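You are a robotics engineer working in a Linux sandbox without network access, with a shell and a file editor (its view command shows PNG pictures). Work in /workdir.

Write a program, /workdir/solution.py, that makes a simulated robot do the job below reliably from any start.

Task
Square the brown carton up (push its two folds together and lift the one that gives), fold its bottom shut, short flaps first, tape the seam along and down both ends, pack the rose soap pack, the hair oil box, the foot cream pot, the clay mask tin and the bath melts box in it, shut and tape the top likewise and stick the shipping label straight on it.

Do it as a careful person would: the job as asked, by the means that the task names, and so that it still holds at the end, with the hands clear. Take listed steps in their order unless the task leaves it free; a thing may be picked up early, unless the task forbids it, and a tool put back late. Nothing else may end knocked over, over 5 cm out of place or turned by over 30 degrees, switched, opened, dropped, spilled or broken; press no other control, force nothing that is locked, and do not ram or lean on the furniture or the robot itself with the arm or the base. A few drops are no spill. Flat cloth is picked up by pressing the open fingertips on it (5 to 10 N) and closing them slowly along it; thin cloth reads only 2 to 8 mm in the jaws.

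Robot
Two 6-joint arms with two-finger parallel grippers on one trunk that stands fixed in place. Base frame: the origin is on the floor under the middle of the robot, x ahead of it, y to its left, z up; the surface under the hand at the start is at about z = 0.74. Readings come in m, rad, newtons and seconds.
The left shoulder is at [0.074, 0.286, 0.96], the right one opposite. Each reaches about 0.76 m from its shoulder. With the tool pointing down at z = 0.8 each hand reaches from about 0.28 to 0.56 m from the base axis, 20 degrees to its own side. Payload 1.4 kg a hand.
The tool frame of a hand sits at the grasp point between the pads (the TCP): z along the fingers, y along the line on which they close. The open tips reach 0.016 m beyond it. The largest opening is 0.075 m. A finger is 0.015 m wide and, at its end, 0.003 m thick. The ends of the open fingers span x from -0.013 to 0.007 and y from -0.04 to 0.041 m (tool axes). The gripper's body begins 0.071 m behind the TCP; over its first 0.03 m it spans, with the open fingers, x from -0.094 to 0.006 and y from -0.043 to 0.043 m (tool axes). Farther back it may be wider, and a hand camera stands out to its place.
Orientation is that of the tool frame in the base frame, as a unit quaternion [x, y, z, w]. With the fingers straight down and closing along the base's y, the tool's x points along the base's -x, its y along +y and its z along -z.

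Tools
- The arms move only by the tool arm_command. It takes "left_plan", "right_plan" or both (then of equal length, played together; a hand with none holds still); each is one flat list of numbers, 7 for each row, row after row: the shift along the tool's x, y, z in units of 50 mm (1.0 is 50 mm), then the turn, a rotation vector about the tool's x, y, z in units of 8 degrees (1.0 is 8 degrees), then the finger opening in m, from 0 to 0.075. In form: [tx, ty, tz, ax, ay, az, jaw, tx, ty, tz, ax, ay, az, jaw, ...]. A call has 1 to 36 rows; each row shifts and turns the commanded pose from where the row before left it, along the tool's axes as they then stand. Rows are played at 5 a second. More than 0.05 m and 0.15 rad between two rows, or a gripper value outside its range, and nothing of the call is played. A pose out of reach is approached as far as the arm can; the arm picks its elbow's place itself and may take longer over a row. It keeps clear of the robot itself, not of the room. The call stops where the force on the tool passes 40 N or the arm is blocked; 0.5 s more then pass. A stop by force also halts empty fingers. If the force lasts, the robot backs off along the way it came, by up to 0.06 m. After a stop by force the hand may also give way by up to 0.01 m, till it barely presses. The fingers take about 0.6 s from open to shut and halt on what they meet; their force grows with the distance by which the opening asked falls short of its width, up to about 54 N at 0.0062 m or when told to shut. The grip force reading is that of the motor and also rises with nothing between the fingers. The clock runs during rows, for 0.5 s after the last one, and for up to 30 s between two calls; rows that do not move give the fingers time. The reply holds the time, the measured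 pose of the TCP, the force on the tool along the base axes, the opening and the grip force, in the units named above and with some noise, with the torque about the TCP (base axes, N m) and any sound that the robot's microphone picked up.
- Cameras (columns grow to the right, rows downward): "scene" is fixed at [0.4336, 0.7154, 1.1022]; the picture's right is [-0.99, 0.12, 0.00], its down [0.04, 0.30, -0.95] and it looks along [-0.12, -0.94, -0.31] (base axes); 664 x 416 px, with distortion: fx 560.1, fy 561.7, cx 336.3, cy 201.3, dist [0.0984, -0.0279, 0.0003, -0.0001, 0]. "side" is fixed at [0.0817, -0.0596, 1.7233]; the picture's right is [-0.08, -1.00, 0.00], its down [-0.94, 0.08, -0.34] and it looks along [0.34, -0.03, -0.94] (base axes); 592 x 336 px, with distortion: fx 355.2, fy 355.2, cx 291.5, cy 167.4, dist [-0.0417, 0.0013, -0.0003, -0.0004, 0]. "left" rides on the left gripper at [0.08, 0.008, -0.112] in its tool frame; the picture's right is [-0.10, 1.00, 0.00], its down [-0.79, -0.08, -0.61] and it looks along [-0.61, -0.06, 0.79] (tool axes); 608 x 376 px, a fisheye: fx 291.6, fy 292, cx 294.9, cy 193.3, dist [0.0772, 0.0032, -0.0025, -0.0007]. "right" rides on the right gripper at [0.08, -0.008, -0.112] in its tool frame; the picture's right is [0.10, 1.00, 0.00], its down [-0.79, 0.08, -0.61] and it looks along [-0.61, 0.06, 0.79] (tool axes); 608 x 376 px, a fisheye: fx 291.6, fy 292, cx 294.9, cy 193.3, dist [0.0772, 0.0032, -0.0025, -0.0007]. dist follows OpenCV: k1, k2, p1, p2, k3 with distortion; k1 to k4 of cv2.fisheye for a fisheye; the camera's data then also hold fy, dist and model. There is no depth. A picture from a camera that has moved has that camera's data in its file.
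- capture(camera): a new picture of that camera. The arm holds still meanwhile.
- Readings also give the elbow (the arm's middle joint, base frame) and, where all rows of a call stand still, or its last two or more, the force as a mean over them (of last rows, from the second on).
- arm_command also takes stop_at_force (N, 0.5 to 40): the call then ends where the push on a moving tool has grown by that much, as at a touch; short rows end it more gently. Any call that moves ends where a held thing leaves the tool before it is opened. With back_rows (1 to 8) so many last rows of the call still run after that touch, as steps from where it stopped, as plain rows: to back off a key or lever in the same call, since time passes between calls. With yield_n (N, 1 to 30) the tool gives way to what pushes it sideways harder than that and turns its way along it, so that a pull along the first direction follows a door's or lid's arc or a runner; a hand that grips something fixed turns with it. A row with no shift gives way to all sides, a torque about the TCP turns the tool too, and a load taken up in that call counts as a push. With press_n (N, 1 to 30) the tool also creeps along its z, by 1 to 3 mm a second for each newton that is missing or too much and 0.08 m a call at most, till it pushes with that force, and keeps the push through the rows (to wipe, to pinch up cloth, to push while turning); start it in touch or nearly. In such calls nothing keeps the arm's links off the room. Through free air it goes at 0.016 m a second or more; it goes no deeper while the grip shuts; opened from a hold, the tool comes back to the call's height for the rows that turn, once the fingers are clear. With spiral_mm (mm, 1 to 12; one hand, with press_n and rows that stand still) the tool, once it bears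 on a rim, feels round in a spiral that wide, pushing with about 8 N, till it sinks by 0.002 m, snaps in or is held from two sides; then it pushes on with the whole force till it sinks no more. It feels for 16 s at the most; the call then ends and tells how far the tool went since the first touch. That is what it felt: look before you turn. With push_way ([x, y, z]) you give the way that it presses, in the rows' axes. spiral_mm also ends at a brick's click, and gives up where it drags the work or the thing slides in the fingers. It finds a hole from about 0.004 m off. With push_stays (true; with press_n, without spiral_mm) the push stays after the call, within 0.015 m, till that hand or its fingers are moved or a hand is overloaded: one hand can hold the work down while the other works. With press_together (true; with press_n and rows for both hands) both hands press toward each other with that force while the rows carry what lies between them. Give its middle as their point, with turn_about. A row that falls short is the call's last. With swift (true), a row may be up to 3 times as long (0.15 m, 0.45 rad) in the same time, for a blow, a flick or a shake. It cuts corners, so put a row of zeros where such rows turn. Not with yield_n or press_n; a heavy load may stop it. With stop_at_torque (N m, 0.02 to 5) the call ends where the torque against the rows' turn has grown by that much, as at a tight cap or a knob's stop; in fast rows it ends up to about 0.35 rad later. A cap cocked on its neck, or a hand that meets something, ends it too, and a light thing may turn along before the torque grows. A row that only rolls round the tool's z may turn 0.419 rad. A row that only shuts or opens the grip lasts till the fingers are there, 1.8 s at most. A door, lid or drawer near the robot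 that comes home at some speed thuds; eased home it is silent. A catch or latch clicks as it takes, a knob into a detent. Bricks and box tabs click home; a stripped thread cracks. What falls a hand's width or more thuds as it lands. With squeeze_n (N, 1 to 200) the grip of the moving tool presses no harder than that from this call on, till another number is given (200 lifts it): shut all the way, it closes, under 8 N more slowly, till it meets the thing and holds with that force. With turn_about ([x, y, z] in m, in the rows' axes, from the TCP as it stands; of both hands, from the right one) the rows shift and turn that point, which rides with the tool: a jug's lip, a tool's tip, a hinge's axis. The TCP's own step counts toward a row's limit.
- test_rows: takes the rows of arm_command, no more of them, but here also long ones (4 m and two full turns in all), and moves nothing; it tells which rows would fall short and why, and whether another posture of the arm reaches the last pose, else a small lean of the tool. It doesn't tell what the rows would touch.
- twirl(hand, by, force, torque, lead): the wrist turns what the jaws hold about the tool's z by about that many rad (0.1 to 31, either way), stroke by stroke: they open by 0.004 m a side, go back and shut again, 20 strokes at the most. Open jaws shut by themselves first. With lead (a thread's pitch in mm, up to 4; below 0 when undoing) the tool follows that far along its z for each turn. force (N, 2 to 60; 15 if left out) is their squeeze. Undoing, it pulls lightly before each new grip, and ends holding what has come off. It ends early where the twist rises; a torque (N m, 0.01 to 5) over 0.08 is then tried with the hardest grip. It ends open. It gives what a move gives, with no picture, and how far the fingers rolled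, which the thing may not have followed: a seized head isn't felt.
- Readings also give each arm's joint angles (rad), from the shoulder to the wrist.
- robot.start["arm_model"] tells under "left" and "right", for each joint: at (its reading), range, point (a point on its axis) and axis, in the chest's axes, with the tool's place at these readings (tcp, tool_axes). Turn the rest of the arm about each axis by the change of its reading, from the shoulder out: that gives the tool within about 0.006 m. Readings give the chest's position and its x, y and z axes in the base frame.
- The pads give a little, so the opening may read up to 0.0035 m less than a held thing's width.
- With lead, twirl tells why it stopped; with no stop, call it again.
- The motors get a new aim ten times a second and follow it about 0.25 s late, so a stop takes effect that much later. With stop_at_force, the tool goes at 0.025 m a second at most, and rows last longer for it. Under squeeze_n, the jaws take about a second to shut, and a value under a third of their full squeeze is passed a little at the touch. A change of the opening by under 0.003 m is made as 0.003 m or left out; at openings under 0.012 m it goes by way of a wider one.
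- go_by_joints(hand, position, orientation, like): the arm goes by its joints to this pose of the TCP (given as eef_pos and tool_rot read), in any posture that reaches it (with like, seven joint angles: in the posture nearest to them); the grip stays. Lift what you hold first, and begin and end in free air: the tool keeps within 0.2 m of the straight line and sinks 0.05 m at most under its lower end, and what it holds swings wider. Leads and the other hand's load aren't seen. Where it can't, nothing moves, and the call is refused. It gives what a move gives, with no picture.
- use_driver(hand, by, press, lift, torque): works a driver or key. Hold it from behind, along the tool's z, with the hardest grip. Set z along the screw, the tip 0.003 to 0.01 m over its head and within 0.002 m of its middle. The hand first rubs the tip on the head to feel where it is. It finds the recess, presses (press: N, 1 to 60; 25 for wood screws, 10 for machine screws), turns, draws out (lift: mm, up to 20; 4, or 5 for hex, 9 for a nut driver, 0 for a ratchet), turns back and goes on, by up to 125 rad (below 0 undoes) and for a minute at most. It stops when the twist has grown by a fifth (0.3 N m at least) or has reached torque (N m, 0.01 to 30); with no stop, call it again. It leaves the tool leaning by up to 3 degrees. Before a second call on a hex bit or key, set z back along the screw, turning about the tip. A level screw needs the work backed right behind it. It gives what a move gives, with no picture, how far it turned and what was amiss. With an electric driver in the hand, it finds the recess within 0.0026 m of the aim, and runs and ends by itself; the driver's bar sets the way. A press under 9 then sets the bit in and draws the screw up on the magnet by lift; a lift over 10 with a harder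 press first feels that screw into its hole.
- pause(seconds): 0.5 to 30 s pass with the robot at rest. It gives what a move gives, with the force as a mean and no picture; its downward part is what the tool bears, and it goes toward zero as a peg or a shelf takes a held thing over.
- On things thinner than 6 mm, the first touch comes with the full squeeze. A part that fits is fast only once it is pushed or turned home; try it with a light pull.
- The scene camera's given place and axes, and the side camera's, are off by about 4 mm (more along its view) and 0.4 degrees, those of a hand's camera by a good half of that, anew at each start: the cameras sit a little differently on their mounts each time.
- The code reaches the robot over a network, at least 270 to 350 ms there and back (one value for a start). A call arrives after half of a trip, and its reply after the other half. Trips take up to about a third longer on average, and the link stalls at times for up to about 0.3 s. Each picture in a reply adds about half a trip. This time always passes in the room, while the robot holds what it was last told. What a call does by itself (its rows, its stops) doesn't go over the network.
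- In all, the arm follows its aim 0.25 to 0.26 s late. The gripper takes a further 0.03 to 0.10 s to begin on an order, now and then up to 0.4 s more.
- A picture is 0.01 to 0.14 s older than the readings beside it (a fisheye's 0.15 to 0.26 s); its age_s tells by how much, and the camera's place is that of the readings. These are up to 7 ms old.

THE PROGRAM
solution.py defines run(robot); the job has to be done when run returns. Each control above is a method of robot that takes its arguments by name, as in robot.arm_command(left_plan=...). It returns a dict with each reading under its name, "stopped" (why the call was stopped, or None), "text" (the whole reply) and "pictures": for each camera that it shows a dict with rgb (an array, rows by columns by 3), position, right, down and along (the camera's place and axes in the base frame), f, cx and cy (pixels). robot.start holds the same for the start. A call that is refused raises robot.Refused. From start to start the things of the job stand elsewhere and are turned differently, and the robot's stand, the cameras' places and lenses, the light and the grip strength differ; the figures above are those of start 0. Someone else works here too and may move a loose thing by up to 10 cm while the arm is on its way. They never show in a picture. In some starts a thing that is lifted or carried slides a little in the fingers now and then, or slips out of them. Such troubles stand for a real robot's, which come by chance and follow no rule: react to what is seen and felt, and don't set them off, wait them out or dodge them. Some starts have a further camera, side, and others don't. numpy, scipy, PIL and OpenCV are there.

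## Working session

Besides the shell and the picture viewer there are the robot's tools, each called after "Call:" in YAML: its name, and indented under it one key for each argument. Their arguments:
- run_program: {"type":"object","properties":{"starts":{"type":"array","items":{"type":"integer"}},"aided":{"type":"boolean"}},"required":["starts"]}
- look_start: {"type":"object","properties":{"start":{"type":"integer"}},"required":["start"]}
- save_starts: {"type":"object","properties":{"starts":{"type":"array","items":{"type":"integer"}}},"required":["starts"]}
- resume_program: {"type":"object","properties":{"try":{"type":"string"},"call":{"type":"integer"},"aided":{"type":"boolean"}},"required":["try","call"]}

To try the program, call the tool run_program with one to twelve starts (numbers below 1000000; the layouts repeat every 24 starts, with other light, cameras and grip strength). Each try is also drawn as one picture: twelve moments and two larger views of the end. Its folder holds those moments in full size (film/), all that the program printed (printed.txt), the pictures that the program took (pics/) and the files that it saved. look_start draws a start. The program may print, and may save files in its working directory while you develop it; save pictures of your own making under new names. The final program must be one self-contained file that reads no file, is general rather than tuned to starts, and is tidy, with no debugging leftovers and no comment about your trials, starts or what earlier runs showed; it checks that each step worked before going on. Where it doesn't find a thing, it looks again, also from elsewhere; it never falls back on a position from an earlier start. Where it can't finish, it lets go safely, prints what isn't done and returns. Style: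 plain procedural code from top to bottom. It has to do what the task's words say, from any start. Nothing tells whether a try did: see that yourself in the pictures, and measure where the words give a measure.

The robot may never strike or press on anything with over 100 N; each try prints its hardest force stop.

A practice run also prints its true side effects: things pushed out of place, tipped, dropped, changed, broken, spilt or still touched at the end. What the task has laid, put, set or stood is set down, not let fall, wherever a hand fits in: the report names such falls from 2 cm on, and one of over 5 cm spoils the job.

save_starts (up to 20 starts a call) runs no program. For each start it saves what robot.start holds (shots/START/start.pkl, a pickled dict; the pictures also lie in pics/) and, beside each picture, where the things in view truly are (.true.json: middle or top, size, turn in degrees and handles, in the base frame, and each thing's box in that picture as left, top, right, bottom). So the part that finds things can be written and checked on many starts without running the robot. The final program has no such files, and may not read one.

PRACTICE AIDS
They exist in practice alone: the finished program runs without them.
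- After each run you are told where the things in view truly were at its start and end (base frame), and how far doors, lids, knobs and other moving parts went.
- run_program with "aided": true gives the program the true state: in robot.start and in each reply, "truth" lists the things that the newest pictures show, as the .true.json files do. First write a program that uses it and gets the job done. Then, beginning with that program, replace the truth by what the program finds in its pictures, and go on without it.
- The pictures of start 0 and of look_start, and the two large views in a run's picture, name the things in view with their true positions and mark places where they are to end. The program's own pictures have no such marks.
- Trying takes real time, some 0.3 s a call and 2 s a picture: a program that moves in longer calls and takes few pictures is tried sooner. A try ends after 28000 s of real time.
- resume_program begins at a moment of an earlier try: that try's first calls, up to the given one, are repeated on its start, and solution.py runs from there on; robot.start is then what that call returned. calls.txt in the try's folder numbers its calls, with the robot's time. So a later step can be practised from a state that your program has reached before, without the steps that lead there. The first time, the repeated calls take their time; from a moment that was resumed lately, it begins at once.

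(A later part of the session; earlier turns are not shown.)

Call:
run_program:
  starts: [144,145,146,147,148,149,150,151,152,153,154,155]

```text
start 144: the program ran to its end; ended at 1652 s after 866 calls; force stops 1, the hardest at 40 N; side effects: none; picture: runs/119_start144/film.png
truly, at the start (base frame, m): brown carton middle [0.355, -0.184, 0.742], turned -65.0 degrees; rose soap pack middle [0.277, 0.166, 0.754], turned -105.0 degrees; brown carton inside top [0.316, -0.201, 0.818], turned -65.0 degrees; hair oil box middle [0.352, 0.128, 0.757], turned -99.0 degrees; foot cream pot middle [0.267, -0.01, 0.759], turned 115.0 degrees; clay mask tin middle [0.46, -0.009, 0.754], turned 36.0 degrees; bath melts box middle [0.569, -0.179, 0.758], turned -163.0 degrees; shipping label middle [0.459, 0.178, 0.815], turned -87.0 degrees; purple face cloth middle [0.302, 0.384, 0.768], its own corners [[0.325, 0.497, 0.743], [0.361, 0.38, 0.745], [0.268, 0.27, 0.743], [0.366, 0.402, 0.786]], 21% lying open; brown carton left bottom flap middle [0.267, -0.191, 0.748], turned to 0.0 degrees (shut 90.0, open 0.0); brown carton front bottom flap middle [0.276, -0.22, 0.742], turned to 0.0 degrees (shut 90.0, open 0.0); brown carton left wall middle [0.342, -0.156, 0.748], turned to 2.0 degrees (shut 90.0, open 0.0); brown carton back bottom flap middle [0.339, -0.356, 0.751], turned to 0.0 degrees (shut 90.0, open 0.0); brown carton back wall middle [0.418, -0.32, 0.751], turned to 178.0 degrees (shut 90.0, open 0.0); brown carton left top flap middle [0.417, -0.122, 0.748], turned to 0.0 degrees (shut 90.0, open 0.0); brown carton front top flap middle [0.433, -0.147, 0.742], turned to 0.0 degrees (shut 90.0, open 0.0)
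truly, at the end (base frame, m): brown carton middle [0.453, -0.198, 0.79], turned -60.0 degrees; shipping label middle [0.354, -0.247, 0.84], turned -150.0 degrees; purple face cloth middle [0.302, 0.384, 0.768], its own corners [[0.325, 0.497, 0.743], [0.361, 0.38, 0.745], [0.268, 0.27, 0.743], [0.366, 0.402, 0.786]], 21% lying open; brown carton back top flap middle [0.353, -0.257, 0.838], turned to 90.3 degrees (shut 90.0, open 0.0); brown carton back wall middle [0.32, -0.276, 0.79], turned to 90.8 degrees (shut 90.0, open 0.0); brown carton right top flap middle [0.42, -0.297, 0.834], turned to 90.0 degrees (shut 90.0, open 0.0); brown carton right wall middle [0.439, -0.33, 0.79], turned to 89.2 degrees (shut 90.0, open 0.0); brown carton front top flap middle [0.42, -0.217, 0.838], turned to 90.3 degrees (shut 90.0, open 0.0); brown carton left top flap middle [0.353, -0.177, 0.834], turned to 90.0 degrees (shut 90.0, open 0.0); teal tape gun middle [0.407, -0.523, 0.769], turned 20.0 degrees; brown carton left wall middle [0.334, -0.144, 0.79], turned to 89.2 degrees (shut 90.0, open 0.0); brown carton left bottom flap middle [0.353, -0.177, 0.745], turned to 89.7 degrees (shut 90.0, open 0.0); brown carton front bottom flap middle [0.42, -0.217, 0.742], turned to 90.0 degrees (shut 90.0, open 0.0); blue sleep shorts middle [0.557, 0.356, 0.772], its own corners (two of the hem, then the upper outer ends) [[0.605, 0.316, 0.741], [0.585, 0.426, 0.741], [0.608, 0.443, 0.766], [0.648, 0.313, 0.745]], the middle of its top edge [0.565, 0.441, 0.785], 19% lying open; sponge middle [0.28, -0.8, 0.856]; label feeder middle [0.485, 0.179, 0.777], turned -87.0 degrees
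truly, parts that move: brown carton left bottom flap turns from 90 (shut) to 0 (open) degrees: 0 at the start, 0 to 126.2 on the way, 89.7 at the end; brown carton front bottom flap turns from 90 (shut) to 0 (open) degrees: 0 at the start, -3.8 to 90.3 on the way, 90 at the end; brown carton left wall turns from 90 (shut) to 0 (open) degrees: 2 at the start, 2 to 103.6 on the way, 89.2 at the end; brown carton back bottom flap turns from 90 (shut) to 0 (open) degrees: 0 at the start, -32.5 to 90.3 on the way, 90 at the end; brown carton back wall turns from 90 (shut) to 0 (open) degrees: 178 at the start, 48.2 to 178 on the way, 90.8 at the end; brown carton left top flap turns from 90 (shut) to 0 (open) degrees: 0 at the start, -59.3 to 126.5 on the way, 90 at the end; brown carton front top flap turns from 90 (shut) to 0 (open) degrees: 0 at the start, -38.1 to 90.3 on the way, 90.3 at the end; brown carton back top flap turns from 90 (shut) to 0 (open) degrees: 0 at the start, -15.5 to 90.3 on the way, 90.3 at the end
The carton is packed, sealed and labelled.

start 145: the program ran to its end; ended at 1136 s after 507 calls; force stops 0; side effects: none; picture: runs/119_start145/film.png
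truly, at the start (base frame, m): brown carton middle [0.475, -0.184, 0.742], turned -90.0 degrees; rose soap pack middle [0.413, 0.121, 0.754], turned -18.0 degrees; brown carton inside top [0.433, -0.184, 0.818], turned -90.0 degrees; hair oil box middle [0.563, 0.181, 0.757], turned -88.0 degrees; foot cream pot middle [0.393, 0.012, 0.759], turned 24.0 degrees; clay mask tin middle [0.549, 0.028, 0.754], turned 32.0 degrees; bath melts box middle [0.726, -0.135, 0.758], turned -122.0 degrees; shipping label middle [0.662, 0.093, 0.815], turned -101.0 degrees; brown carton left bottom flap middle [0.392, -0.154, 0.748], turned to 0.0 degrees (shut 90.0, open 0.0); brown carton front bottom flap middle [0.389, -0.184, 0.742], turned to 0.0 degrees (shut 90.0, open 0.0); purple face cloth middle [0.452, 0.384, 0.768], its own corners [[0.475, 0.497, 0.743], [0.511, 0.38, 0.745], [0.418, 0.27, 0.743], [0.516, 0.402, 0.786]], 21% lying open; brown carton left wall middle [0.475, -0.154, 0.748], turned to 2.0 degrees (shut 90.0, open 0.0); brown carton back bottom flap middle [0.388, -0.334, 0.751], turned to 0.0 degrees (shut 90.0, open 0.0); brown carton back wall middle [0.475, -0.334, 0.751], turned to 178.0 degrees (shut 90.0, open 0.0); brown carton right bottom flap middle [0.392, -0.364, 0.744], turned to -0.0 degrees (shut 90.0, open 0.0); brown carton left top flap middle [0.557, -0.154, 0.748], turned to 0.0 degrees (shut 90.0, open 0.0)
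truly, at the end (base frame, m): brown carton middle [0.424, -0.221, 0.864], turned -55.0 degrees; rose soap pack middle [0.413, 0.121, 0.754], turned -18.0 degrees; brown carton inside top [0.487, -0.177, 0.906], turned -55.0 degrees; hair oil box middle [0.563, 0.181, 0.757], turned -88.0 degrees; foot cream pot middle [0.393, 0.012, 0.759], turned 24.0 degrees; clay mask tin middle [0.549, 0.028, 0.754], turned 32.0 degrees; bath melts box middle [0.511, 0.101, 0.758], turned -166.0 degrees; shipping label middle [0.662, 0.093, 0.815], turned -101.0 degrees; brown carton front bottom flap middle [0.449, -0.203, 0.935], turned to 53.0 degrees (shut 90.0, open 0.0); purple face cloth middle [0.452, 0.384, 0.768], its own corners [[0.475, 0.497, 0.743], [0.511, 0.38, 0.745], [0.418, 0.27, 0.743], [0.516, 0.402, 0.786]], 21% lying open; brown carton right bottom flap middle [0.526, -0.233, 0.91], turned to 87.2 degrees (shut 90.0, open 0.0); brown carton front top flap middle [0.424, -0.221, 0.778], turned to 0.4 degrees (shut 90.0, open 0.0); brown carton right wall middle [0.548, -0.264, 0.864], turned to 89.9 degrees (shut 90.0, open 0.0); brown carton left bottom flap middle [0.448, -0.12, 0.91], turned to 87.2 degrees (shut 90.0, open 0.0); brown carton back bottom flap middle [0.525, -0.15, 0.935], turned to 52.3 degrees (shut 90.0, open 0.0); brown carton left wall middle [0.426, -0.089, 0.864], turned to 89.9 degrees (shut 90.0, open 0.0)
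truly, parts that move: brown carton left bottom flap turns from 90 (shut) to 0 (open) degrees: 0 at the start, -1.5 to 130.1 on the way, 87.2 at the end; brown carton front bottom flap turns from 90 (shut) to 0 (open) degrees: 0 at the start, -1.5 to 90.3 on the way, 53 at the end; brown carton left wall turns from 90 (shut) to 0 (open) degrees: 2 at the start, 2 to 105.2 on the way, 89.9 at the end; brown carton back bottom flap turns from 90 (shut) to 0 (open) degrees: 0 at the start, -13.3 to 90.3 on the way, 52.3 at the end; brown carton back wall turns from 90 (shut) to 0 (open) degrees: 178 at the start, 46.3 to 178 on the way, 90.1 at the end; brown carton right bottom flap turns from 90 (shut) to 0 (open) degrees: -0 at the start, -0 to 108.9 on the way, 87.2 at the end; brown carton left top flap turns from 90 (shut) to 0 (open) degrees: 0 at the start, 0 to 0 on the way, -0 at the end; brown carton front top flap turns from 90 (shut) to 0 (open) degrees: 0 at the start, 0 to 2.1 on the way, 0.4 at the end
Trouble: a thing has slipped from the fingers.
Trouble: the gun is not seen.
Trouble: the gun is not seen.
Trouble: the gun is not seen.
Trouble: the gun is not seen.
Trouble: the gun is not seen.
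Trouble: the gun is not seen.
Trouble: the gun is not seen.
Trouble: the gun is not seen.
Not done: tape the bottom, turn the carton over, open its top, pack the rose soap pack, pack the hair oil box, pack the foot cream pot, pack the clay mask tin, pack the bath melts box, fold the short top flaps, fold the long top flaps, tape the top, stick the label on, put the tape gun back, draw the hands back.

start 146: the program ran to its end; ended at 1732 s after 937 calls; force stops 0; side effects: none; picture: runs/119_start146/film.png
truly, at the start (base frame, m): brown carton middle [0.42, -0.214, 0.742], turned -89.0 degrees; rose soap pack middle [0.378, 0.086, 0.754], turned -70.0 degrees; brown carton inside top [0.378, -0.215, 0.818], turned -89.0 degrees; hair oil box middle [0.388, -0.032, 0.757], turned 103.0 degrees; foot cream pot middle [0.461, -0.047, 0.759], turned -75.0 degrees; clay mask tin middle [0.577, -0.049, 0.754], turned -87.0 degrees; bath melts box middle [0.66, -0.171, 0.758], turned -95.0 degrees; shipping label middle [0.489, 0.104, 0.815], turned -61.0 degrees; brown carton front bottom flap middle [0.334, -0.215, 0.742], turned to 0.0 degrees (shut 90.0, open 0.0); brown carton left bottom flap middle [0.338, -0.185, 0.748], turned to 0.0 degrees (shut 90.0, open 0.0); brown carton back bottom flap middle [0.336, -0.365, 0.751], turned to 0.0 degrees (shut 90.0, open 0.0); brown carton right bottom flap middle [0.34, -0.395, 0.744], turned to -0.0 degrees (shut 90.0, open 0.0); brown carton left wall middle [0.42, -0.184, 0.748], turned to 2.0 degrees (shut 90.0, open 0.0); brown carton back wall middle [0.422, -0.364, 0.751], turned to 178.0 degrees (shut 90.0, open 0.0); purple face cloth middle [0.402, 0.334, 0.768], its own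 corners [[0.425, 0.447, 0.743], [0.461, 0.33, 0.745], [0.368, 0.22, 0.743], [0.466, 0.352, 0.786]], 21% lying open; brown carton right wall middle [0.422, -0.394, 0.744], turned to 2.0 degrees (shut 90.0, open 0.0)
truly, at the end (base frame, m): brown carton middle [0.519, -0.209, 0.79], turned -61.0 degrees; shipping label middle [0.422, -0.269, 0.84], turned -152.0 degrees; brown carton back top flap middle [0.419, -0.266, 0.838], turned to 90.3 degrees (shut 90.0, open 0.0); brown carton back wall middle [0.385, -0.284, 0.79], turned to 91.1 degrees (shut 90.0, open 0.0); purple face cloth middle [0.402, 0.334, 0.768], its own corners [[0.425, 0.447, 0.743], [0.461, 0.33, 0.745], [0.368, 0.22, 0.743], [0.466, 0.352, 0.786]], 21% lying open; brown carton right top flap middle [0.484, -0.307, 0.834], turned to 90.0 degrees (shut 90.0, open 0.0); brown carton left top flap middle [0.42, -0.186, 0.834], turned to 90.0 degrees (shut 90.0, open 0.0); brown carton right wall middle [0.503, -0.34, 0.79], turned to 88.9 degrees (shut 90.0, open 0.0); brown carton front top flap middle [0.485, -0.227, 0.838], turned to 90.3 degrees (shut 90.0, open 0.0); brown carton back bottom flap middle [0.419, -0.266, 0.742], turned to 90.0 degrees (shut 90.0, open 0.0); brown carton left wall middle [0.401, -0.153, 0.79], turned to 88.9 degrees (shut 90.0, open 0.0); brown carton left bottom flap middle [0.42, -0.186, 0.745], turned to 89.7 degrees (shut 90.0, open 0.0); teal tape gun middle [0.538, -0.558, 0.769], turned 22.0 degrees
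truly, parts that move: brown carton front bottom flap turns from 90 (shut) to 0 (open) degrees: 0 at the start, -4.3 to 90.3 on the way, 90 at the end; brown carton left bottom flap turns from 90 (shut) to 0 (open) degrees: 0 at the start, 0 to 126.4 on the way, 89.7 at the end; brown carton back bottom flap turns from 90 (shut) to 0 (open) degrees: 0 at the start, -16.7 to 90.3 on the way, 90 at the end; brown carton right bottom flap turns from 90 (shut) to 0 (open) degrees: -0 at the start, -0 to 130.3 on the way, 89.7 at the end; brown carton left wall turns from 90 (shut) to 0 (open) degrees: 2 at the start, 2 to 104.4 on the way, 88.9 at the end; brown carton back wall turns from 90 (shut) to 0 (open) degrees: 178 at the start, 46.6 to 178 on the way, 91.1 at the end; brown carton right wall turns from 90 (shut) to 0 (open) degrees: 2 at the start, 2 to 133.4 on the way, 88.9 at the end; brown carton left top flap turns from 90 (shut) to 0 (open) degrees: 0 at the start, -70.1 to 121.4 on the way, 90 at the end
The carton is packed, sealed and labelled.

start 147: the program ran to its end; ended at 1595 s after 865 calls; force stops 0; side effects: none; picture: runs/119_start147/film.png
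truly, at the start (base frame, m): brown carton middle [0.375, -0.105, 0.742], turned -90.0 degrees; rose soap pack middle [0.257, 0.204, 0.754], turned 66.0 degrees; brown carton inside top [0.333, -0.105, 0.818], turned -90.0 degrees; hair oil box middle [0.394, 0.24, 0.757], turned -119.0 degrees; foot cream pot middle [0.347, 0.14, 0.759], turned 87.0 degrees; clay mask tin middle [0.451, 0.057, 0.754], turned 37.0 degrees; bath melts box middle [0.544, 0.042, 0.758], turned -46.0 degrees; shipping label middle [0.522, 0.182, 0.815], turned -78.0 degrees; brown carton left bottom flap middle [0.293, -0.075, 0.748], turned to 0.0 degrees (shut 90.0, open 0.0); brown carton front bottom flap middle [0.289, -0.105, 0.742], turned to 0.0 degrees (shut 90.0, open 0.0); brown carton left wall middle [0.375, -0.075, 0.748], turned to 2.0 degrees (shut 90.0, open 0.0); label feeder middle [0.548, 0.187, 0.777], turned -78.0 degrees; brown carton back bottom flap middle [0.289, -0.255, 0.751], turned to 0.0 degrees (shut 90.0, open 0.0); purple face cloth middle [0.302, 0.435, 0.768], its own corners [[0.325, 0.547, 0.743], [0.36, 0.43, 0.745], [0.268, 0.32, 0.743], [0.366, 0.452, 0.786]], 21% lying open; brown carton left top flap middle [0.457, -0.075, 0.748], turned to 0.0 degrees (shut 90.0, open 0.0); brown carton front top flap middle [0.461, -0.105, 0.742], turned to 0.0 degrees (shut 90.0, open 0.0)
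truly, at the end (base frame, m): brown carton middle [0.476, -0.153, 0.79], turned -62.0 degrees; shipping label middle [0.374, -0.204, 0.84], turned -153.0 degrees; purple face cloth middle [0.302, 0.435, 0.768], its own corners [[0.325, 0.547, 0.743], [0.36, 0.43, 0.745], [0.268, 0.32, 0.743], [0.366, 0.452, 0.786]], 21% lying open; brown carton back top flap middle [0.374, -0.208, 0.838], turned to 90.3 degrees (shut 90.0, open 0.0); teal tape gun middle [0.403, -0.443, 0.769], turned 12.0 degrees; brown carton back wall middle [0.341, -0.226, 0.79], turned to 90.4 degrees (shut 90.0, open 0.0); brown carton right top flap middle [0.44, -0.25, 0.834], turned to 90.0 degrees (shut 90.0, open 0.0); brown carton right wall middle [0.459, -0.284, 0.79], turned to 89.6 degrees (shut 90.0, open 0.0); brown carton front top flap middle [0.442, -0.171, 0.838], turned to 90.3 degrees (shut 90.0, open 0.0); brown carton left top flap middle [0.376, -0.129, 0.834], turned to 90.0 degrees (shut 90.0, open 0.0); sponge middle [0.28, -0.75, 0.856]; blue sleep shorts middle [0.557, 0.406, 0.772], its own corners (two of the hem, then the upper outer ends) [[0.605, 0.366, 0.741], [0.585, 0.476, 0.741], [0.608, 0.493, 0.766], [0.648, 0.363, 0.745]], the middle of its top edge [0.565, 0.491, 0.785], 19% lying open; brown carton left wall middle [0.357, -0.096, 0.79], turned to 89.6 degrees (shut 90.0, open 0.0); brown carton left bottom flap middle [0.376, -0.129, 0.745], turned to 89.7 degrees (shut 90.0, open 0.0); soap dispenser pump middle [0.15, -0.84, 0.998], slid to -0.0 (shut 0.0, open 0.013)
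truly, parts that move: brown carton left bottom flap turns from 90 (shut) to 0 (open) degrees: 0 at the start, -0.1 to 127.8 on the way, 89.7 at the end; brown carton front bottom flap turns from 90 (shut) to 0 (open) degrees: 0 at the start, -2 to 90.3 on the way, 90 at the end; brown carton left wall turns from 90 (shut) to 0 (open) degrees: 2 at the start, 2 to 104.2 on the way, 89.6 at the end; brown carton back bottom flap turns from 90 (shut) to 0 (open) degrees: 0 at the start, -18.3 to 90.3 on the way, 90 at the end; brown carton left top flap turns from 90 (shut) to 0 (open) degrees: 0 at the start, -54.5 to 126 on the way, 90 at the end; brown carton front top flap turns from 90 (shut) to 0 (open) degrees: 0 at the start, -36.1 to 90.3 on the way, 90.3 at the end; brown carton back wall turns from 90 (shut) to 0 (open) degrees: 178 at the start, 45.7 to 178 on the way, 90.4 at the end; brown carton back top flap turns from 90 (shut) to 0 (open) degrees: 0 at the start, -15 to 90.3 on the way, 90.3 at the end
Trouble: the clay mask tin has been moved to a tight place.
The carton is packed, sealed and labelled.

start 148: the program ran to its end; ended at 1145 s after 552 calls; force stops 1, the hardest at 40 N; side effects: none; picture: runs/119_start148/film.png
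truly, at the start (base frame, m): brown carton middle [0.425, -0.255, 0.742], turned -90.0 degrees; rose soap pack middle [0.322, 0.071, 0.754], turned 162.0 degrees; brown carton inside top [0.383, -0.255, 0.818], turned -90.0 degrees; hair oil box middle [0.45, 0.06, 0.757], turned 96.0 degrees; foot cream pot middle [0.307, -0.035, 0.759], turned 71.0 degrees; clay mask tin middle [0.439, -0.099, 0.754], turned 64.0 degrees; bath melts box middle [0.675, -0.049, 0.758], turned -158.0 degrees; shipping label middle [0.54, 0.015, 0.815], turned -90.0 degrees; purple face cloth middle [0.352, 0.284, 0.768], its own corners [[0.375, 0.397, 0.743], [0.411, 0.28, 0.745], [0.318, 0.17, 0.743], [0.416, 0.302, 0.786]], 21% lying open; brown carton left bottom flap middle [0.343, -0.225, 0.748], turned to 0.0 degrees (shut 90.0, open 0.0); brown carton front bottom flap middle [0.339, -0.255, 0.742], turned to 0.0 degrees (shut 90.0, open 0.0); brown carton left wall middle [0.425, -0.225, 0.748], turned to 2.0 degrees (shut 90.0, open 0.0); brown carton back bottom flap middle [0.339, -0.405, 0.751], turned to 0.0 degrees (shut 90.0, open 0.0); brown carton right bottom flap middle [0.343, -0.435, 0.744], turned to -0.0 degrees (shut 90.0, open 0.0); brown carton back wall middle [0.425, -0.405, 0.751], turned to 178.0 degrees (shut 90.0, open 0.0); brown carton left top flap middle [0.507, -0.225, 0.748], turned to 0.0 degrees (shut 90.0, open 0.0)
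truly, at the end (base frame, m): brown carton middle [0.364, -0.252, 0.864], turned -57.0 degrees; rose soap pack middle [0.322, 0.071, 0.754], turned 162.0 degrees; brown carton inside top [0.429, -0.21, 0.906], turned -57.0 degrees; hair oil box middle [0.45, 0.06, 0.757], turned 96.0 degrees; foot cream pot middle [0.307, -0.035, 0.759], turned 71.0 degrees; clay mask tin middle [0.539, -0.077, 0.754], turned 37.0 degrees; bath melts box middle [0.384, -0.02, 0.758], turned -150.0 degrees; shipping label middle [0.54, 0.015, 0.815], turned -90.0 degrees; brown carton front bottom flap middle [0.39, -0.235, 0.935], turned to 53.0 degrees (shut 90.0, open 0.0); brown carton right bottom flap middle [0.466, -0.268, 0.91], turned to 87.2 degrees (shut 90.0, open 0.0); purple face cloth middle [0.352, 0.284, 0.768], its own corners [[0.375, 0.397, 0.743], [0.411, 0.28, 0.745], [0.318, 0.17, 0.743], [0.416, 0.302, 0.786]], 21% lying open; brown carton right wall middle [0.487, -0.3, 0.864], turned to 89.9 degrees (shut 90.0, open 0.0); brown carton front top flap middle [0.364, -0.252, 0.778], turned to 0.4 degrees (shut 90.0, open 0.0); brown carton left bottom flap middle [0.392, -0.152, 0.91], turned to 87.2 degrees (shut 90.0, open 0.0); brown carton back bottom flap middle [0.468, -0.185, 0.935], turned to 52.9 degrees (shut 90.0, open 0.0); brown carton left wall middle [0.371, -0.12, 0.864], turned to 89.9 degrees (shut 90.0, open 0.0)
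truly, parts that move: brown carton left bottom flap turns from 90 (shut) to 0 (open) degrees: 0 at the start, -0.4 to 132 on the way, 87.2 at the end; brown carton front bottom flap turns from 90 (shut) to 0 (open) degrees: 0 at the start, -1.7 to 90.3 on the way, 53 at the end; brown carton left wall turns from 90 (shut) to 0 (open) degrees: 2 at the start, 2 to 103.9 on the way, 89.9 at the end; brown carton back bottom flap turns from 90 (shut) to 0 (open) degrees: 0 at the start, -14.3 to 90.3 on the way, 52.9 at the end; brown carton right bottom flap turns from 90 (shut) to 0 (open) degrees: -0 at the start, -0 to 127.7 on the way, 87.2 at the end; brown carton back wall turns from 90 (shut) to 0 (open) degrees: 178 at the start, 46.7 to 178 on the way, 90.1 at the end; brown carton left top flap turns from 90 (shut) to 0 (open) degrees: 0 at the start, 0 to 1.3 on the way, 0.8 at the end; brown carton right wall turns from 90 (shut) to 0 (open) degrees: 2 at the start, 2 to 133.3 on the way, 89.9 at the end
Trouble: an arm is held up.
Trouble: a thing has slipped from the fingers.
Trouble: the gun is not seen.
Trouble: the long flaps do not stay down.
Trouble: the long flaps do not stay down.
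Trouble: the gun is not seen.
Trouble: the gun is not seen.
Trouble: the gun is not seen.
Trouble: the long flaps do not stay down.
Trouble: the gun is not seen.
Not done: tape the bottom, turn the carton over, open its top, pack the rose soap pack, pack the hair oil box, pack the foot cream pot, pack the clay mask tin, pack the bath melts box, fold the short top flaps, fold the long top flaps, tape the top, stick the label on, put the tape gun back, draw the hands back.

start 149: the program ran to its end; ended at 1648 s after 883 calls; force stops 0; side effects: none; picture: runs/119_start149/film.png
truly, at the start (base frame, m): brown carton middle [0.475, -0.205, 0.742], turned -90.0 degrees; rose soap pack middle [0.355, 0.127, 0.754], turned 13.0 degrees; brown carton inside top [0.433, -0.205, 0.818], turned -90.0 degrees; hair oil box middle [0.491, 0.075, 0.757], turned 145.0 degrees; foot cream pot middle [0.343, 0.033, 0.759], turned 177.0 degrees; clay mask tin middle [0.429, -0.024, 0.754], turned -161.0 degrees; bath melts box middle [0.535, -0.059, 0.758], turned -39.0 degrees; shipping label middle [0.59, 0.065, 0.815], turned -90.0 degrees; brown carton left bottom flap middle [0.393, -0.175, 0.748], turned to 0.0 degrees (shut 90.0, open 0.0); brown carton front bottom flap middle [0.389, -0.205, 0.742], turned to 0.0 degrees (shut 90.0, open 0.0); purple face cloth middle [0.402, 0.335, 0.768], its own corners [[0.425, 0.447, 0.743], [0.461, 0.33, 0.745], [0.368, 0.221, 0.743], [0.466, 0.352, 0.786]], 21% lying open; brown carton left wall middle [0.475, -0.175, 0.748], turned to 2.0 degrees (shut 90.0, open 0.0); brown carton back bottom flap middle [0.389, -0.355, 0.751], turned to 0.0 degrees (shut 90.0, open 0.0); label feeder middle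 [0.616, 0.065, 0.777], turned -90.0 degrees; brown carton right bottom flap middle [0.393, -0.385, 0.744], turned to -0.0 degrees (shut 90.0, open 0.0); brown carton back wall middle [0.475, -0.355, 0.751], turned to 178.0 degrees (shut 90.0, open 0.0)
truly, at the end (base frame, m): brown carton middle [0.487, -0.213, 0.79], turned -61.0 degrees; shipping label middle [0.391, -0.27, 0.84], turned -152.0 degrees; brown carton back top flap middle [0.386, -0.269, 0.838], turned to 90.3 degrees (shut 90.0, open 0.0); brown carton back wall middle [0.353, -0.288, 0.79], turned to 90.6 degrees (shut 90.0, open 0.0); brown carton right top flap middle [0.453, -0.311, 0.834], turned to 90.0 degrees (shut 90.0, open 0.0); purple face cloth middle [0.402, 0.335, 0.768], its own corners [[0.425, 0.447, 0.743], [0.461, 0.33, 0.745], [0.368, 0.221, 0.743], [0.466, 0.352, 0.786]], 21% lying open; brown carton left top flap middle [0.387, -0.19, 0.834], turned to 90.0 degrees (shut 90.0, open 0.0); brown carton right wall middle [0.471, -0.344, 0.79], turned to 89.4 degrees (shut 90.0, open 0.0); brown carton front top flap middle [0.454, -0.231, 0.838], turned to 90.3 degrees (shut 90.0, open 0.0); brown carton back bottom flap middle [0.386, -0.269, 0.742], turned to 90.0 degrees (shut 90.0, open 0.0); brown carton left wall middle [0.369, -0.156, 0.79], turned to 89.4 degrees (shut 90.0, open 0.0); brown carton left bottom flap middle [0.387, -0.19, 0.745], turned to 89.7 degrees (shut 90.0, open 0.0); teal tape gun middle [0.512, -0.577, 0.769], turned 9.0 degrees
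truly, parts that move: brown carton left bottom flap turns from 90 (shut) to 0 (open) degrees: 0 at the start, -0.6 to 129.4 on the way, 89.7 at the end; brown carton front bottom flap turns from 90 (shut) to 0 (open) degrees: 0 at the start, -4.9 to 90.3 on the way, 90 at the end; brown carton left wall turns from 90 (shut) to 0 (open) degrees: 2 at the start, 2 to 107.9 on the way, 89.4 at the end; brown carton back bottom flap turns from 90 (shut) to 0 (open) degrees: 0 at the start, -14.3 to 90.3 on the way, 90 at the end; brown carton right bottom flap turns from 90 (shut) to 0 (open) degrees: -0 at the start, -0 to 131.6 on the way, 89.7 at the end; brown carton back wall turns from 90 (shut) to 0 (open) degrees: 178 at the start, 45.2 to 178 on the way, 90.6 at the end; brown carton left top flap turns from 90 (shut) to 0 (open) degrees: 0 at the start, -69.7 to 120.7 on the way, 90 at the end; brown carton right wall turns from 90 (shut) to 0 (open) degrees: 2 at the start, 2 to 134.8 on the way, 89.4 at the end
Trouble: the bath melts box has been moved to a tight place.
The carton is packed, sealed and labelled.

start 150: the program ran to its end; ended at 1697 s after 876 calls; force stops 0; side effects: none; picture: runs/119_start150/film.png
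truly, at the start (base frame, m): brown carton middle [0.525, -0.155, 0.742], turned -90.0 degrees; rose soap pack middle [0.443, 0.167, 0.754], turned 77.0 degrees; brown carton inside top [0.483, -0.155, 0.818], turned -90.0 degrees; hair oil box middle [0.535, 0.183, 0.757], turned 78.0 degrees; foot cream pot middle [0.4, -0.02, 0.759], turned -7.0 degrees; clay mask tin middle [0.543, 0.063, 0.754], turned 20.0 degrees; bath melts box middle [0.421, 0.079, 0.758], turned 4.0 degrees; shipping label middle [0.64, 0.115, 0.815], turned -90.0 degrees; brown carton front bottom flap middle [0.439, -0.155, 0.742], turned to 0.0 degrees (shut 90.0, open 0.0); brown carton left bottom flap middle [0.443, -0.125, 0.748], turned to 0.0 degrees (shut 90.0, open 0.0); brown carton back bottom flap middle [0.439, -0.305, 0.751], turned to 0.0 degrees (shut 90.0, open 0.0); purple face cloth middle [0.452, 0.384, 0.768], its own corners [[0.475, 0.497, 0.743], [0.511, 0.38, 0.745], [0.418, 0.27, 0.743], [0.516, 0.402, 0.786]], 21% lying open; brown carton right bottom flap middle [0.443, -0.335, 0.744], turned to -0.0 degrees (shut 90.0, open 0.0); brown carton left wall middle [0.525, -0.125, 0.748], turned to 2.0 degrees (shut 90.0, open 0.0); brown carton back wall middle [0.525, -0.305, 0.751], turned to 178.0 degrees (shut 90.0, open 0.0); brown carton right wall middle [0.525, -0.335, 0.744], turned to 2.0 degrees (shut 90.0, open 0.0)
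truly, at the end (base frame, m): brown carton middle [0.521, -0.208, 0.79], turned -65.0 degrees; shipping label middle [0.416, -0.262, 0.84], turned -156.0 degrees; brown carton back top flap middle [0.417, -0.258, 0.838], turned to 90.3 degrees (shut 90.0, open 0.0); brown carton back wall middle [0.382, -0.274, 0.79], turned to 90.5 degrees (shut 90.0, open 0.0); brown carton right top flap middle [0.481, -0.303, 0.834], turned to 90.0 degrees (shut 90.0, open 0.0); purple face cloth middle [0.452, 0.384, 0.768], its own corners [[0.475, 0.497, 0.743], [0.511, 0.38, 0.745], [0.418, 0.27, 0.743], [0.516, 0.402, 0.786]], 21% lying open; brown carton right wall middle [0.497, -0.338, 0.79], turned to 89.5 degrees (shut 90.0, open 0.0); brown carton left top flap middle [0.423, -0.179, 0.834], turned to 90.0 degrees (shut 90.0, open 0.0); brown carton front top flap middle [0.486, -0.224, 0.838], turned to 90.3 degrees (shut 90.0, open 0.0); brown carton back bottom flap middle [0.417, -0.258, 0.742], turned to 90.0 degrees (shut 90.0, open 0.0); brown carton left wall middle [0.406, -0.144, 0.79], turned to 89.5 degrees (shut 90.0, open 0.0); brown carton left bottom flap middle [0.423, -0.179, 0.745], turned to 89.7 degrees (shut 90.0, open 0.0); teal tape gun middle [0.559, -0.527, 0.769], turned 11.0 degrees; soap dish middle [0.1, -0.8, 0.852], turned 180.0 degrees
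truly, parts that move: brown carton front bottom flap turns from 90 (shut) to 0 (open) degrees: 0 at the start, -3.9 to 90.3 on the way, 90 at the end; brown carton left bottom flap turns from 90 (shut) to 0 (open) degrees: 0 at the start, 0 to 132.1 on the way, 89.7 at the end; brown carton back bottom flap turns from 90 (shut) to 0 (open) degrees: 0 at the start, -16.4 to 90.3 on the way, 90 at the end; brown carton right bottom flap turns from 90 (shut) to 0 (open) degrees: -0 at the start, -0 to 114.8 on the way, 89.7 at the end; brown carton left wall turns from 90 (shut) to 0 (open) degrees: 2 at the start, 2 to 106 on the way, 89.5 at the end; brown carton back wall turns from 90 (shut) to 0 (open) degrees: 178 at the start, 46.1 to 178 on the way, 90.5 at the end; brown carton right wall turns from 90 (shut) to 0 (open) degrees: 2 at the start, 2 to 133.9 on the way, 89.5 at the end; brown carton left top flap turns from 90 (shut) to 0 (open) degrees: 0 at the start, -68.8 to 120.9 on the way, 90 at the end
The carton is packed, sealed and labelled.

start 151: the program ran to its end; ended at 1834 s after 951 calls; force stops 1, the hardest at 40 N; side effects: none; picture: runs/119_start151/film.png
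truly, at the start (base frame, m): brown carton middle [0.43, -0.193, 0.742], turned -78.0 degrees; rose soap pack middle [0.336, 0.162, 0.754], turned 76.0 degrees; brown carton inside top [0.389, -0.202, 0.818], turned -78.0 degrees; hair oil box middle [0.485, 0.008, 0.757], turned -63.0 degrees; foot cream pot middle [0.371, -0.026, 0.759], turned -120.0 degrees; clay mask tin middle [0.293, -0.045, 0.754], turned 4.0 degrees; bath melts box middle [0.625, 0.05, 0.758], turned 146.0 degrees; shipping label middle [0.432, 0.181, 0.815], turned -83.0 degrees; label feeder middle [0.457, 0.184, 0.777], turned -83.0 degrees; brown carton front bottom flap middle [0.346, -0.212, 0.742], turned to 0.0 degrees (shut 90.0, open 0.0); brown carton left bottom flap middle [0.343, -0.181, 0.748], turned to 0.0 degrees (shut 90.0, open 0.0); brown carton back bottom flap middle [0.378, -0.358, 0.751], turned to 0.0 degrees (shut 90.0, open 0.0); brown carton left wall middle [0.424, -0.164, 0.748], turned to 2.0 degrees (shut 90.0, open 0.0); brown carton back wall middle [0.463, -0.339, 0.751], turned to 178.0 degrees (shut 90.0, open 0.0); brown carton right bottom flap middle [0.389, -0.387, 0.744], turned to -0.0 degrees (shut 90.0, open 0.0); brown carton right wall middle [0.469, -0.369, 0.744], turned to 2.0 degrees (shut 90.0, open 0.0)
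truly, at the end (base frame, m): brown carton middle [0.495, -0.215, 0.79], turned -62.0 degrees; shipping label middle [0.4, -0.268, 0.84], turned -152.0 degrees; purple face cloth middle [0.352, 0.384, 0.768], its own corners [[0.375, 0.497, 0.743], [0.411, 0.38, 0.745], [0.318, 0.27, 0.743], [0.416, 0.402, 0.786]], 21% lying open; brown carton back top flap middle [0.394, -0.271, 0.838], turned to 90.3 degrees (shut 90.0, open 0.0); brown carton back wall middle [0.36, -0.289, 0.79], turned to 90.6 degrees (shut 90.0, open 0.0); brown carton right top flap middle [0.46, -0.313, 0.834], turned to 90.0 degrees (shut 90.0, open 0.0); brown carton left top flap middle [0.395, -0.191, 0.834], turned to 90.0 degrees (shut 90.0, open 0.0); brown carton right wall middle [0.478, -0.346, 0.79], turned to 89.4 degrees (shut 90.0, open 0.0); brown carton front top flap middle [0.461, -0.233, 0.838], turned to 90.3 degrees (shut 90.0, open 0.0); brown carton back bottom flap middle [0.394, -0.271, 0.742], turned to 90.0 degrees (shut 90.0, open 0.0); teal tape gun middle [0.453, -0.526, 0.769], turned 9.0 degrees; brown carton left wall middle [0.377, -0.158, 0.79], turned to 89.4 degrees (shut 90.0, open 0.0); brown carton left bottom flap middle [0.395, -0.191, 0.745], turned to 89.7 degrees (shut 90.0, open 0.0); label feeder middle [0.457, 0.184, 0.777], turned -83.0 degrees; sponge middle [0.33, -0.8, 0.856]; blue sleep shorts middle [0.607, 0.356, 0.772], its own corners (two of the hem, then the upper outer ends) [[0.655, 0.316, 0.741], [0.635, 0.426, 0.741], [0.658, 0.443, 0.766], [0.698, 0.313, 0.745]], the middle of its top edge [0.615, 0.441, 0.785], 19% lying open
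truly, parts that move: brown carton front bottom flap turns from 90 (shut) to 0 (open) degrees: 0 at the start, -2.3 to 90.3 on the way, 90 at the end; brown carton left bottom flap turns from 90 (shut) to 0 (open) degrees: 0 at the start, 0 to 129.4 on the way, 89.7 at the end; brown carton back bottom flap turns from 90 (shut) to 0 (open) degrees: 0 at the start, -15.5 to 90.3 on the way, 90 at the end; brown carton left wall turns from 90 (shut) to 0 (open) degrees: 2 at the start, 2 to 133.4 on the way, 89.4 at the end; brown carton back wall turns from 90 (shut) to 0 (open) degrees: 178 at the start, 46.6 to 178 on the way, 90.6 at the end; brown carton right bottom flap turns from 90 (shut) to 0 (open) degrees: -0 at the start, -0 to 127.8 on the way, 89.7 at the end; brown carton right wall turns from 90 (shut) to 0 (open) degrees: 2 at the start, 2 to 133.4 on the way, 89.4 at the end; brown carton left top flap turns from 90 (shut) to 0 (open) degrees: 0 at the start, -67.1 to 120.6 on the way, 90 at the end
Trouble: the clay mask tin has been moved to a tight place.
The carton is packed, sealed and labelled.

start 152: the program ran to its end; ended at 1688 s after 923 calls; force stops 0; side effects: none; picture: runs/119_start152/film.png
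truly, at the start (base frame, m): brown carton middle [0.465, -0.113, 0.742], turned -82.0 degrees; rose soap pack middle [0.318, 0.181, 0.754], turned -160.0 degrees; brown carton inside top [0.423, -0.119, 0.818], turned -82.0 degrees; hair oil box middle [0.422, 0.209, 0.757], turned -107.0 degrees; foot cream pot middle [0.326, 0.073, 0.759], turned 12.0 degrees; clay mask tin middle [0.463, 0.077, 0.754], turned 104.0 degrees; bath melts box middle [0.712, 0.144, 0.758], turned 116.0 degrees; shipping label middle [0.514, 0.232, 0.815], turned -86.0 degrees; brown carton left bottom flap middle [0.379, -0.095, 0.748], turned to 0.0 degrees (shut 90.0, open 0.0); brown carton front bottom flap middle [0.379, -0.125, 0.742], turned to 0.0 degrees (shut 90.0, open 0.0); brown carton left wall middle [0.461, -0.083, 0.748], turned to 2.0 degrees (shut 90.0, open 0.0); brown carton back bottom flap middle [0.4, -0.273, 0.751], turned to 0.0 degrees (shut 90.0, open 0.0); brown carton right bottom flap middle [0.408, -0.303, 0.744], turned to -0.0 degrees (shut 90.0, open 0.0); label feeder middle [0.54, 0.233, 0.777], turned -86.0 degrees; brown carton back wall middle [0.485, -0.262, 0.751], turned to 178.0 degrees (shut 90.0, open 0.0); brown carton left top flap middle [0.542, -0.072, 0.748], turned to 0.0 degrees (shut 90.0, open 0.0)
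truly, at the end (base frame, m): brown carton middle [0.468, -0.153, 0.79], turned -61.0 degrees; shipping label middle [0.37, -0.208, 0.84], turned -152.0 degrees; purple face cloth middle [0.352, 0.435, 0.768], its own corners [[0.375, 0.547, 0.743], [0.41, 0.43, 0.745], [0.318, 0.32, 0.743], [0.416, 0.452, 0.786]], 21% lying open; brown carton back top flap middle [0.369, -0.212, 0.838], turned to 90.3 degrees (shut 90.0, open 0.0); brown carton back wall middle [0.335, -0.231, 0.79], turned to 91.7 degrees (shut 90.0, open 0.0); brown carton right top flap middle [0.434, -0.253, 0.834], turned to 90.0 degrees (shut 90.0, open 0.0); brown carton right wall middle [0.453, -0.286, 0.79], turned to 88.3 degrees (shut 90.0, open 0.0); teal tape gun middle [0.449, -0.447, 0.769], turned 17.0 degrees; brown carton front top flap middle [0.434, -0.171, 0.838], turned to 90.3 degrees (shut 90.0, open 0.0); brown carton left top flap middle [0.369, -0.131, 0.834], turned to 90.0 degrees (shut 90.0, open 0.0); brown carton back bottom flap middle [0.369, -0.212, 0.742], turned to 90.0 degrees (shut 90.0, open 0.0); sponge middle [0.33, -0.75, 0.856]; brown carton left wall middle [0.35, -0.098, 0.79], turned to 88.3 degrees (shut 90.0, open 0.0); brown carton left bottom flap middle [0.369, -0.131, 0.745], turned to 89.7 degrees (shut 90.0, open 0.0); soap dispenser pump middle [0.2, -0.84, 0.998], slid to -0.0 (shut 0.0, open 0.013); label feeder middle [0.54, 0.233, 0.777], turned -86.0 degrees
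truly, parts that move: brown carton left bottom flap turns from 90 (shut) to 0 (open) degrees: 0 at the start, 0 to 127.8 on the way, 89.7 at the end; brown carton front bottom flap turns from 90 (shut) to 0 (open) degrees: 0 at the start, -1.5 to 90.3 on the way, 90 at the end; brown carton left wall turns from 90 (shut) to 0 (open) degrees: 2 at the start, 2 to 105.3 on the way, 88.3 at the end; brown carton back bottom flap turns from 90 (shut) to 0 (open) degrees: 0 at the start, -15 to 90.3 on the way, 90 at the end; brown carton right bottom flap turns from 90 (shut) to 0 (open) degrees: -0 at the start, -0.5 to 129.6 on the way, 89.7 at the end; brown carton back wall turns from 90 (shut) to 0 (open) degrees: 178 at the start, 46.5 to 178 on the way, 91.7 at the end; brown carton left top flap turns from 90 (shut) to 0 (open) degrees: 0 at the start, -55.7 to 129.1 on the way, 90 at the end; soap dispenser pump slides from 0 (shut) to 13 (open) mm: -0 at the start, -0 to -0 on the way, -0 at the end
The carton is packed, sealed and labelled.

start 153: the program ran to its end; ended at 1785 s after 926 calls; force stops 0; side effects: none; picture: runs/119_start153/film.png
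truly, at the start (base frame, m): brown carton middle [0.475, -0.155, 0.742], turned -90.0 degrees; rose soap pack middle [0.383, 0.198, 0.754], turned -70.0 degrees; brown carton inside top [0.433, -0.155, 0.818], turned -90.0 degrees; hair oil box middle [0.634, 0.006, 0.757], turned -27.0 degrees; foot cream pot middle [0.357, 0.051, 0.759], turned -60.0 degrees; clay mask tin middle [0.465, 0.035, 0.754], turned -105.0 degrees; bath melts box middle [0.539, 0.004, 0.758], turned -179.0 degrees; shipping label middle [0.59, 0.115, 0.815], turned -90.0 degrees; brown carton left bottom flap middle [0.393, -0.125, 0.748], turned to 0.0 degrees (shut 90.0, open 0.0); brown carton front bottom flap middle [0.389, -0.155, 0.742], turned to 0.0 degrees (shut 90.0, open 0.0); purple face cloth middle [0.402, 0.384, 0.768], its own corners [[0.425, 0.497, 0.743], [0.461, 0.38, 0.745], [0.368, 0.27, 0.743], [0.466, 0.402, 0.786]], 21% lying open; brown carton left wall middle [0.475, -0.125, 0.748], turned to 2.0 degrees (shut 90.0, open 0.0); brown carton back bottom flap middle [0.389, -0.305, 0.751], turned to 0.0 degrees (shut 90.0, open 0.0); brown carton right bottom flap middle [0.393, -0.335, 0.744], turned to -0.0 degrees (shut 90.0, open 0.0); brown carton back wall middle [0.475, -0.305, 0.751], turned to 178.0 degrees (shut 90.0, open 0.0); brown carton left top flap middle [0.557, -0.125, 0.748], turned to 0.0 degrees (shut 90.0, open 0.0)
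truly, at the end (base frame, m): brown carton middle [0.482, -0.17, 0.79], turned -61.0 degrees; shipping label middle [0.384, -0.228, 0.84], turned -151.0 degrees; purple face cloth middle [0.402, 0.384, 0.768], its own corners [[0.425, 0.497, 0.743], [0.461, 0.38, 0.745], [0.368, 0.27, 0.743], [0.466, 0.402, 0.786]], 21% lying open; brown carton back top flap middle [0.384, -0.23, 0.838], turned to 90.3 degrees (shut 90.0, open 0.0); brown carton back wall middle [0.351, -0.249, 0.79], turned to 91.7 degrees (shut 90.0, open 0.0); brown carton right top flap middle [0.449, -0.27, 0.834], turned to 90.0 degrees (shut 90.0, open 0.0); brown carton right wall middle [0.469, -0.303, 0.79], turned to 88.3 degrees (shut 90.0, open 0.0); brown carton left top flap middle [0.384, -0.149, 0.834], turned to 90.0 degrees (shut 90.0, open 0.0); brown carton front top flap middle [0.449, -0.189, 0.838], turned to 90.2 degrees (shut 90.0, open 0.0); brown carton back bottom flap middle [0.384, -0.23, 0.742], turned to 90.0 degrees (shut 90.0, open 0.0); teal tape gun middle [0.507, -0.526, 0.769], turned 8.0 degrees; brown carton left wall middle [0.364, -0.116, 0.79], turned to 88.3 degrees (shut 90.0, open 0.0); brown carton left bottom flap middle [0.384, -0.149, 0.745], turned to 89.7 degrees (shut 90.0, open 0.0); sponge middle [0.38, -0.8, 0.856]
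truly, parts that move: brown carton left bottom flap turns from 90 (shut) to 0 (open) degrees: 0 at the start, 0 to 133.1 on the way, 89.7 at the end; brown carton front bottom flap turns from 90 (shut) to 0 (open) degrees: 0 at the start, -1.6 to 90.3 on the way, 90 at the end; brown carton left wall turns from 90 (shut) to 0 (open) degrees: 2 at the start, 2 to 104.3 on the way, 88.3 at the end; brown carton back bottom flap turns from 90 (shut) to 0 (open) degrees: 0 at the start, -15.5 to 90.3 on the way, 90 at the end; brown carton right bottom flap turns from 90 (shut) to 0 (open) degrees: -0 at the start, -0 to 126.8 on the way, 89.7 at the end; brown carton back wall turns from 90 (shut) to 0 (open) degrees: 178 at the start, 46.2 to 178 on the way, 91.7 at the end; brown carton left top flap turns from 90 (shut) to 0 (open) degrees: 0 at the start, -67.2 to 123.9 on the way, 90 at the end; brown carton right wall turns from 90 (shut) to 0 (open) degrees: 2 at the start, 2 to 133.8 on the way, 88.3 at the end
Trouble: the hair oil box is not seen.
Trouble: the hair oil box has been moved to a tight place.
The carton is packed, sealed and labelled.

start 154: the program ran to its end; ended at 1752 s after 928 calls; force stops 0; side effects: none; picture: runs/119_start154/film.png
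truly, at the start (base frame, m): brown carton middle [0.425, -0.155, 0.742], turned -90.0 degrees; rose soap pack middle [0.346, 0.183, 0.754], turned -73.0 degrees; brown carton inside top [0.383, -0.155, 0.818], turned -90.0 degrees; hair oil box middle [0.415, 0.145, 0.757], turned -94.0 degrees; foot cream pot middle [0.288, 0.047, 0.759], turned 159.0 degrees; clay mask tin middle [0.437, 0.016, 0.754], turned 55.0 degrees; bath melts box middle [0.594, -0.121, 0.758], turned -72.0 degrees; shipping label middle [0.54, 0.115, 0.815], turned -90.0 degrees; purple face cloth middle [0.352, 0.384, 0.768], its own corners [[0.375, 0.497, 0.743], [0.411, 0.38, 0.745], [0.318, 0.27, 0.743], [0.416, 0.402, 0.786]], 21% lying open; brown carton left bottom flap middle [0.343, -0.125, 0.748], turned to 0.0 degrees (shut 90.0, open 0.0); brown carton front bottom flap middle [0.339, -0.155, 0.742], turned to 0.0 degrees (shut 90.0, open 0.0); brown carton left wall middle [0.425, -0.125, 0.748], turned to 2.0 degrees (shut 90.0, open 0.0); brown carton back bottom flap middle [0.339, -0.305, 0.751], turned to 0.0 degrees (shut 90.0, open 0.0); brown carton right bottom flap middle [0.343, -0.335, 0.744], turned to -0.0 degrees (shut 90.0, open 0.0); brown carton back wall middle [0.425, -0.305, 0.751], turned to 178.0 degrees (shut 90.0, open 0.0); brown carton left top flap middle [0.507, -0.125, 0.748], turned to 0.0 degrees (shut 90.0, open 0.0)
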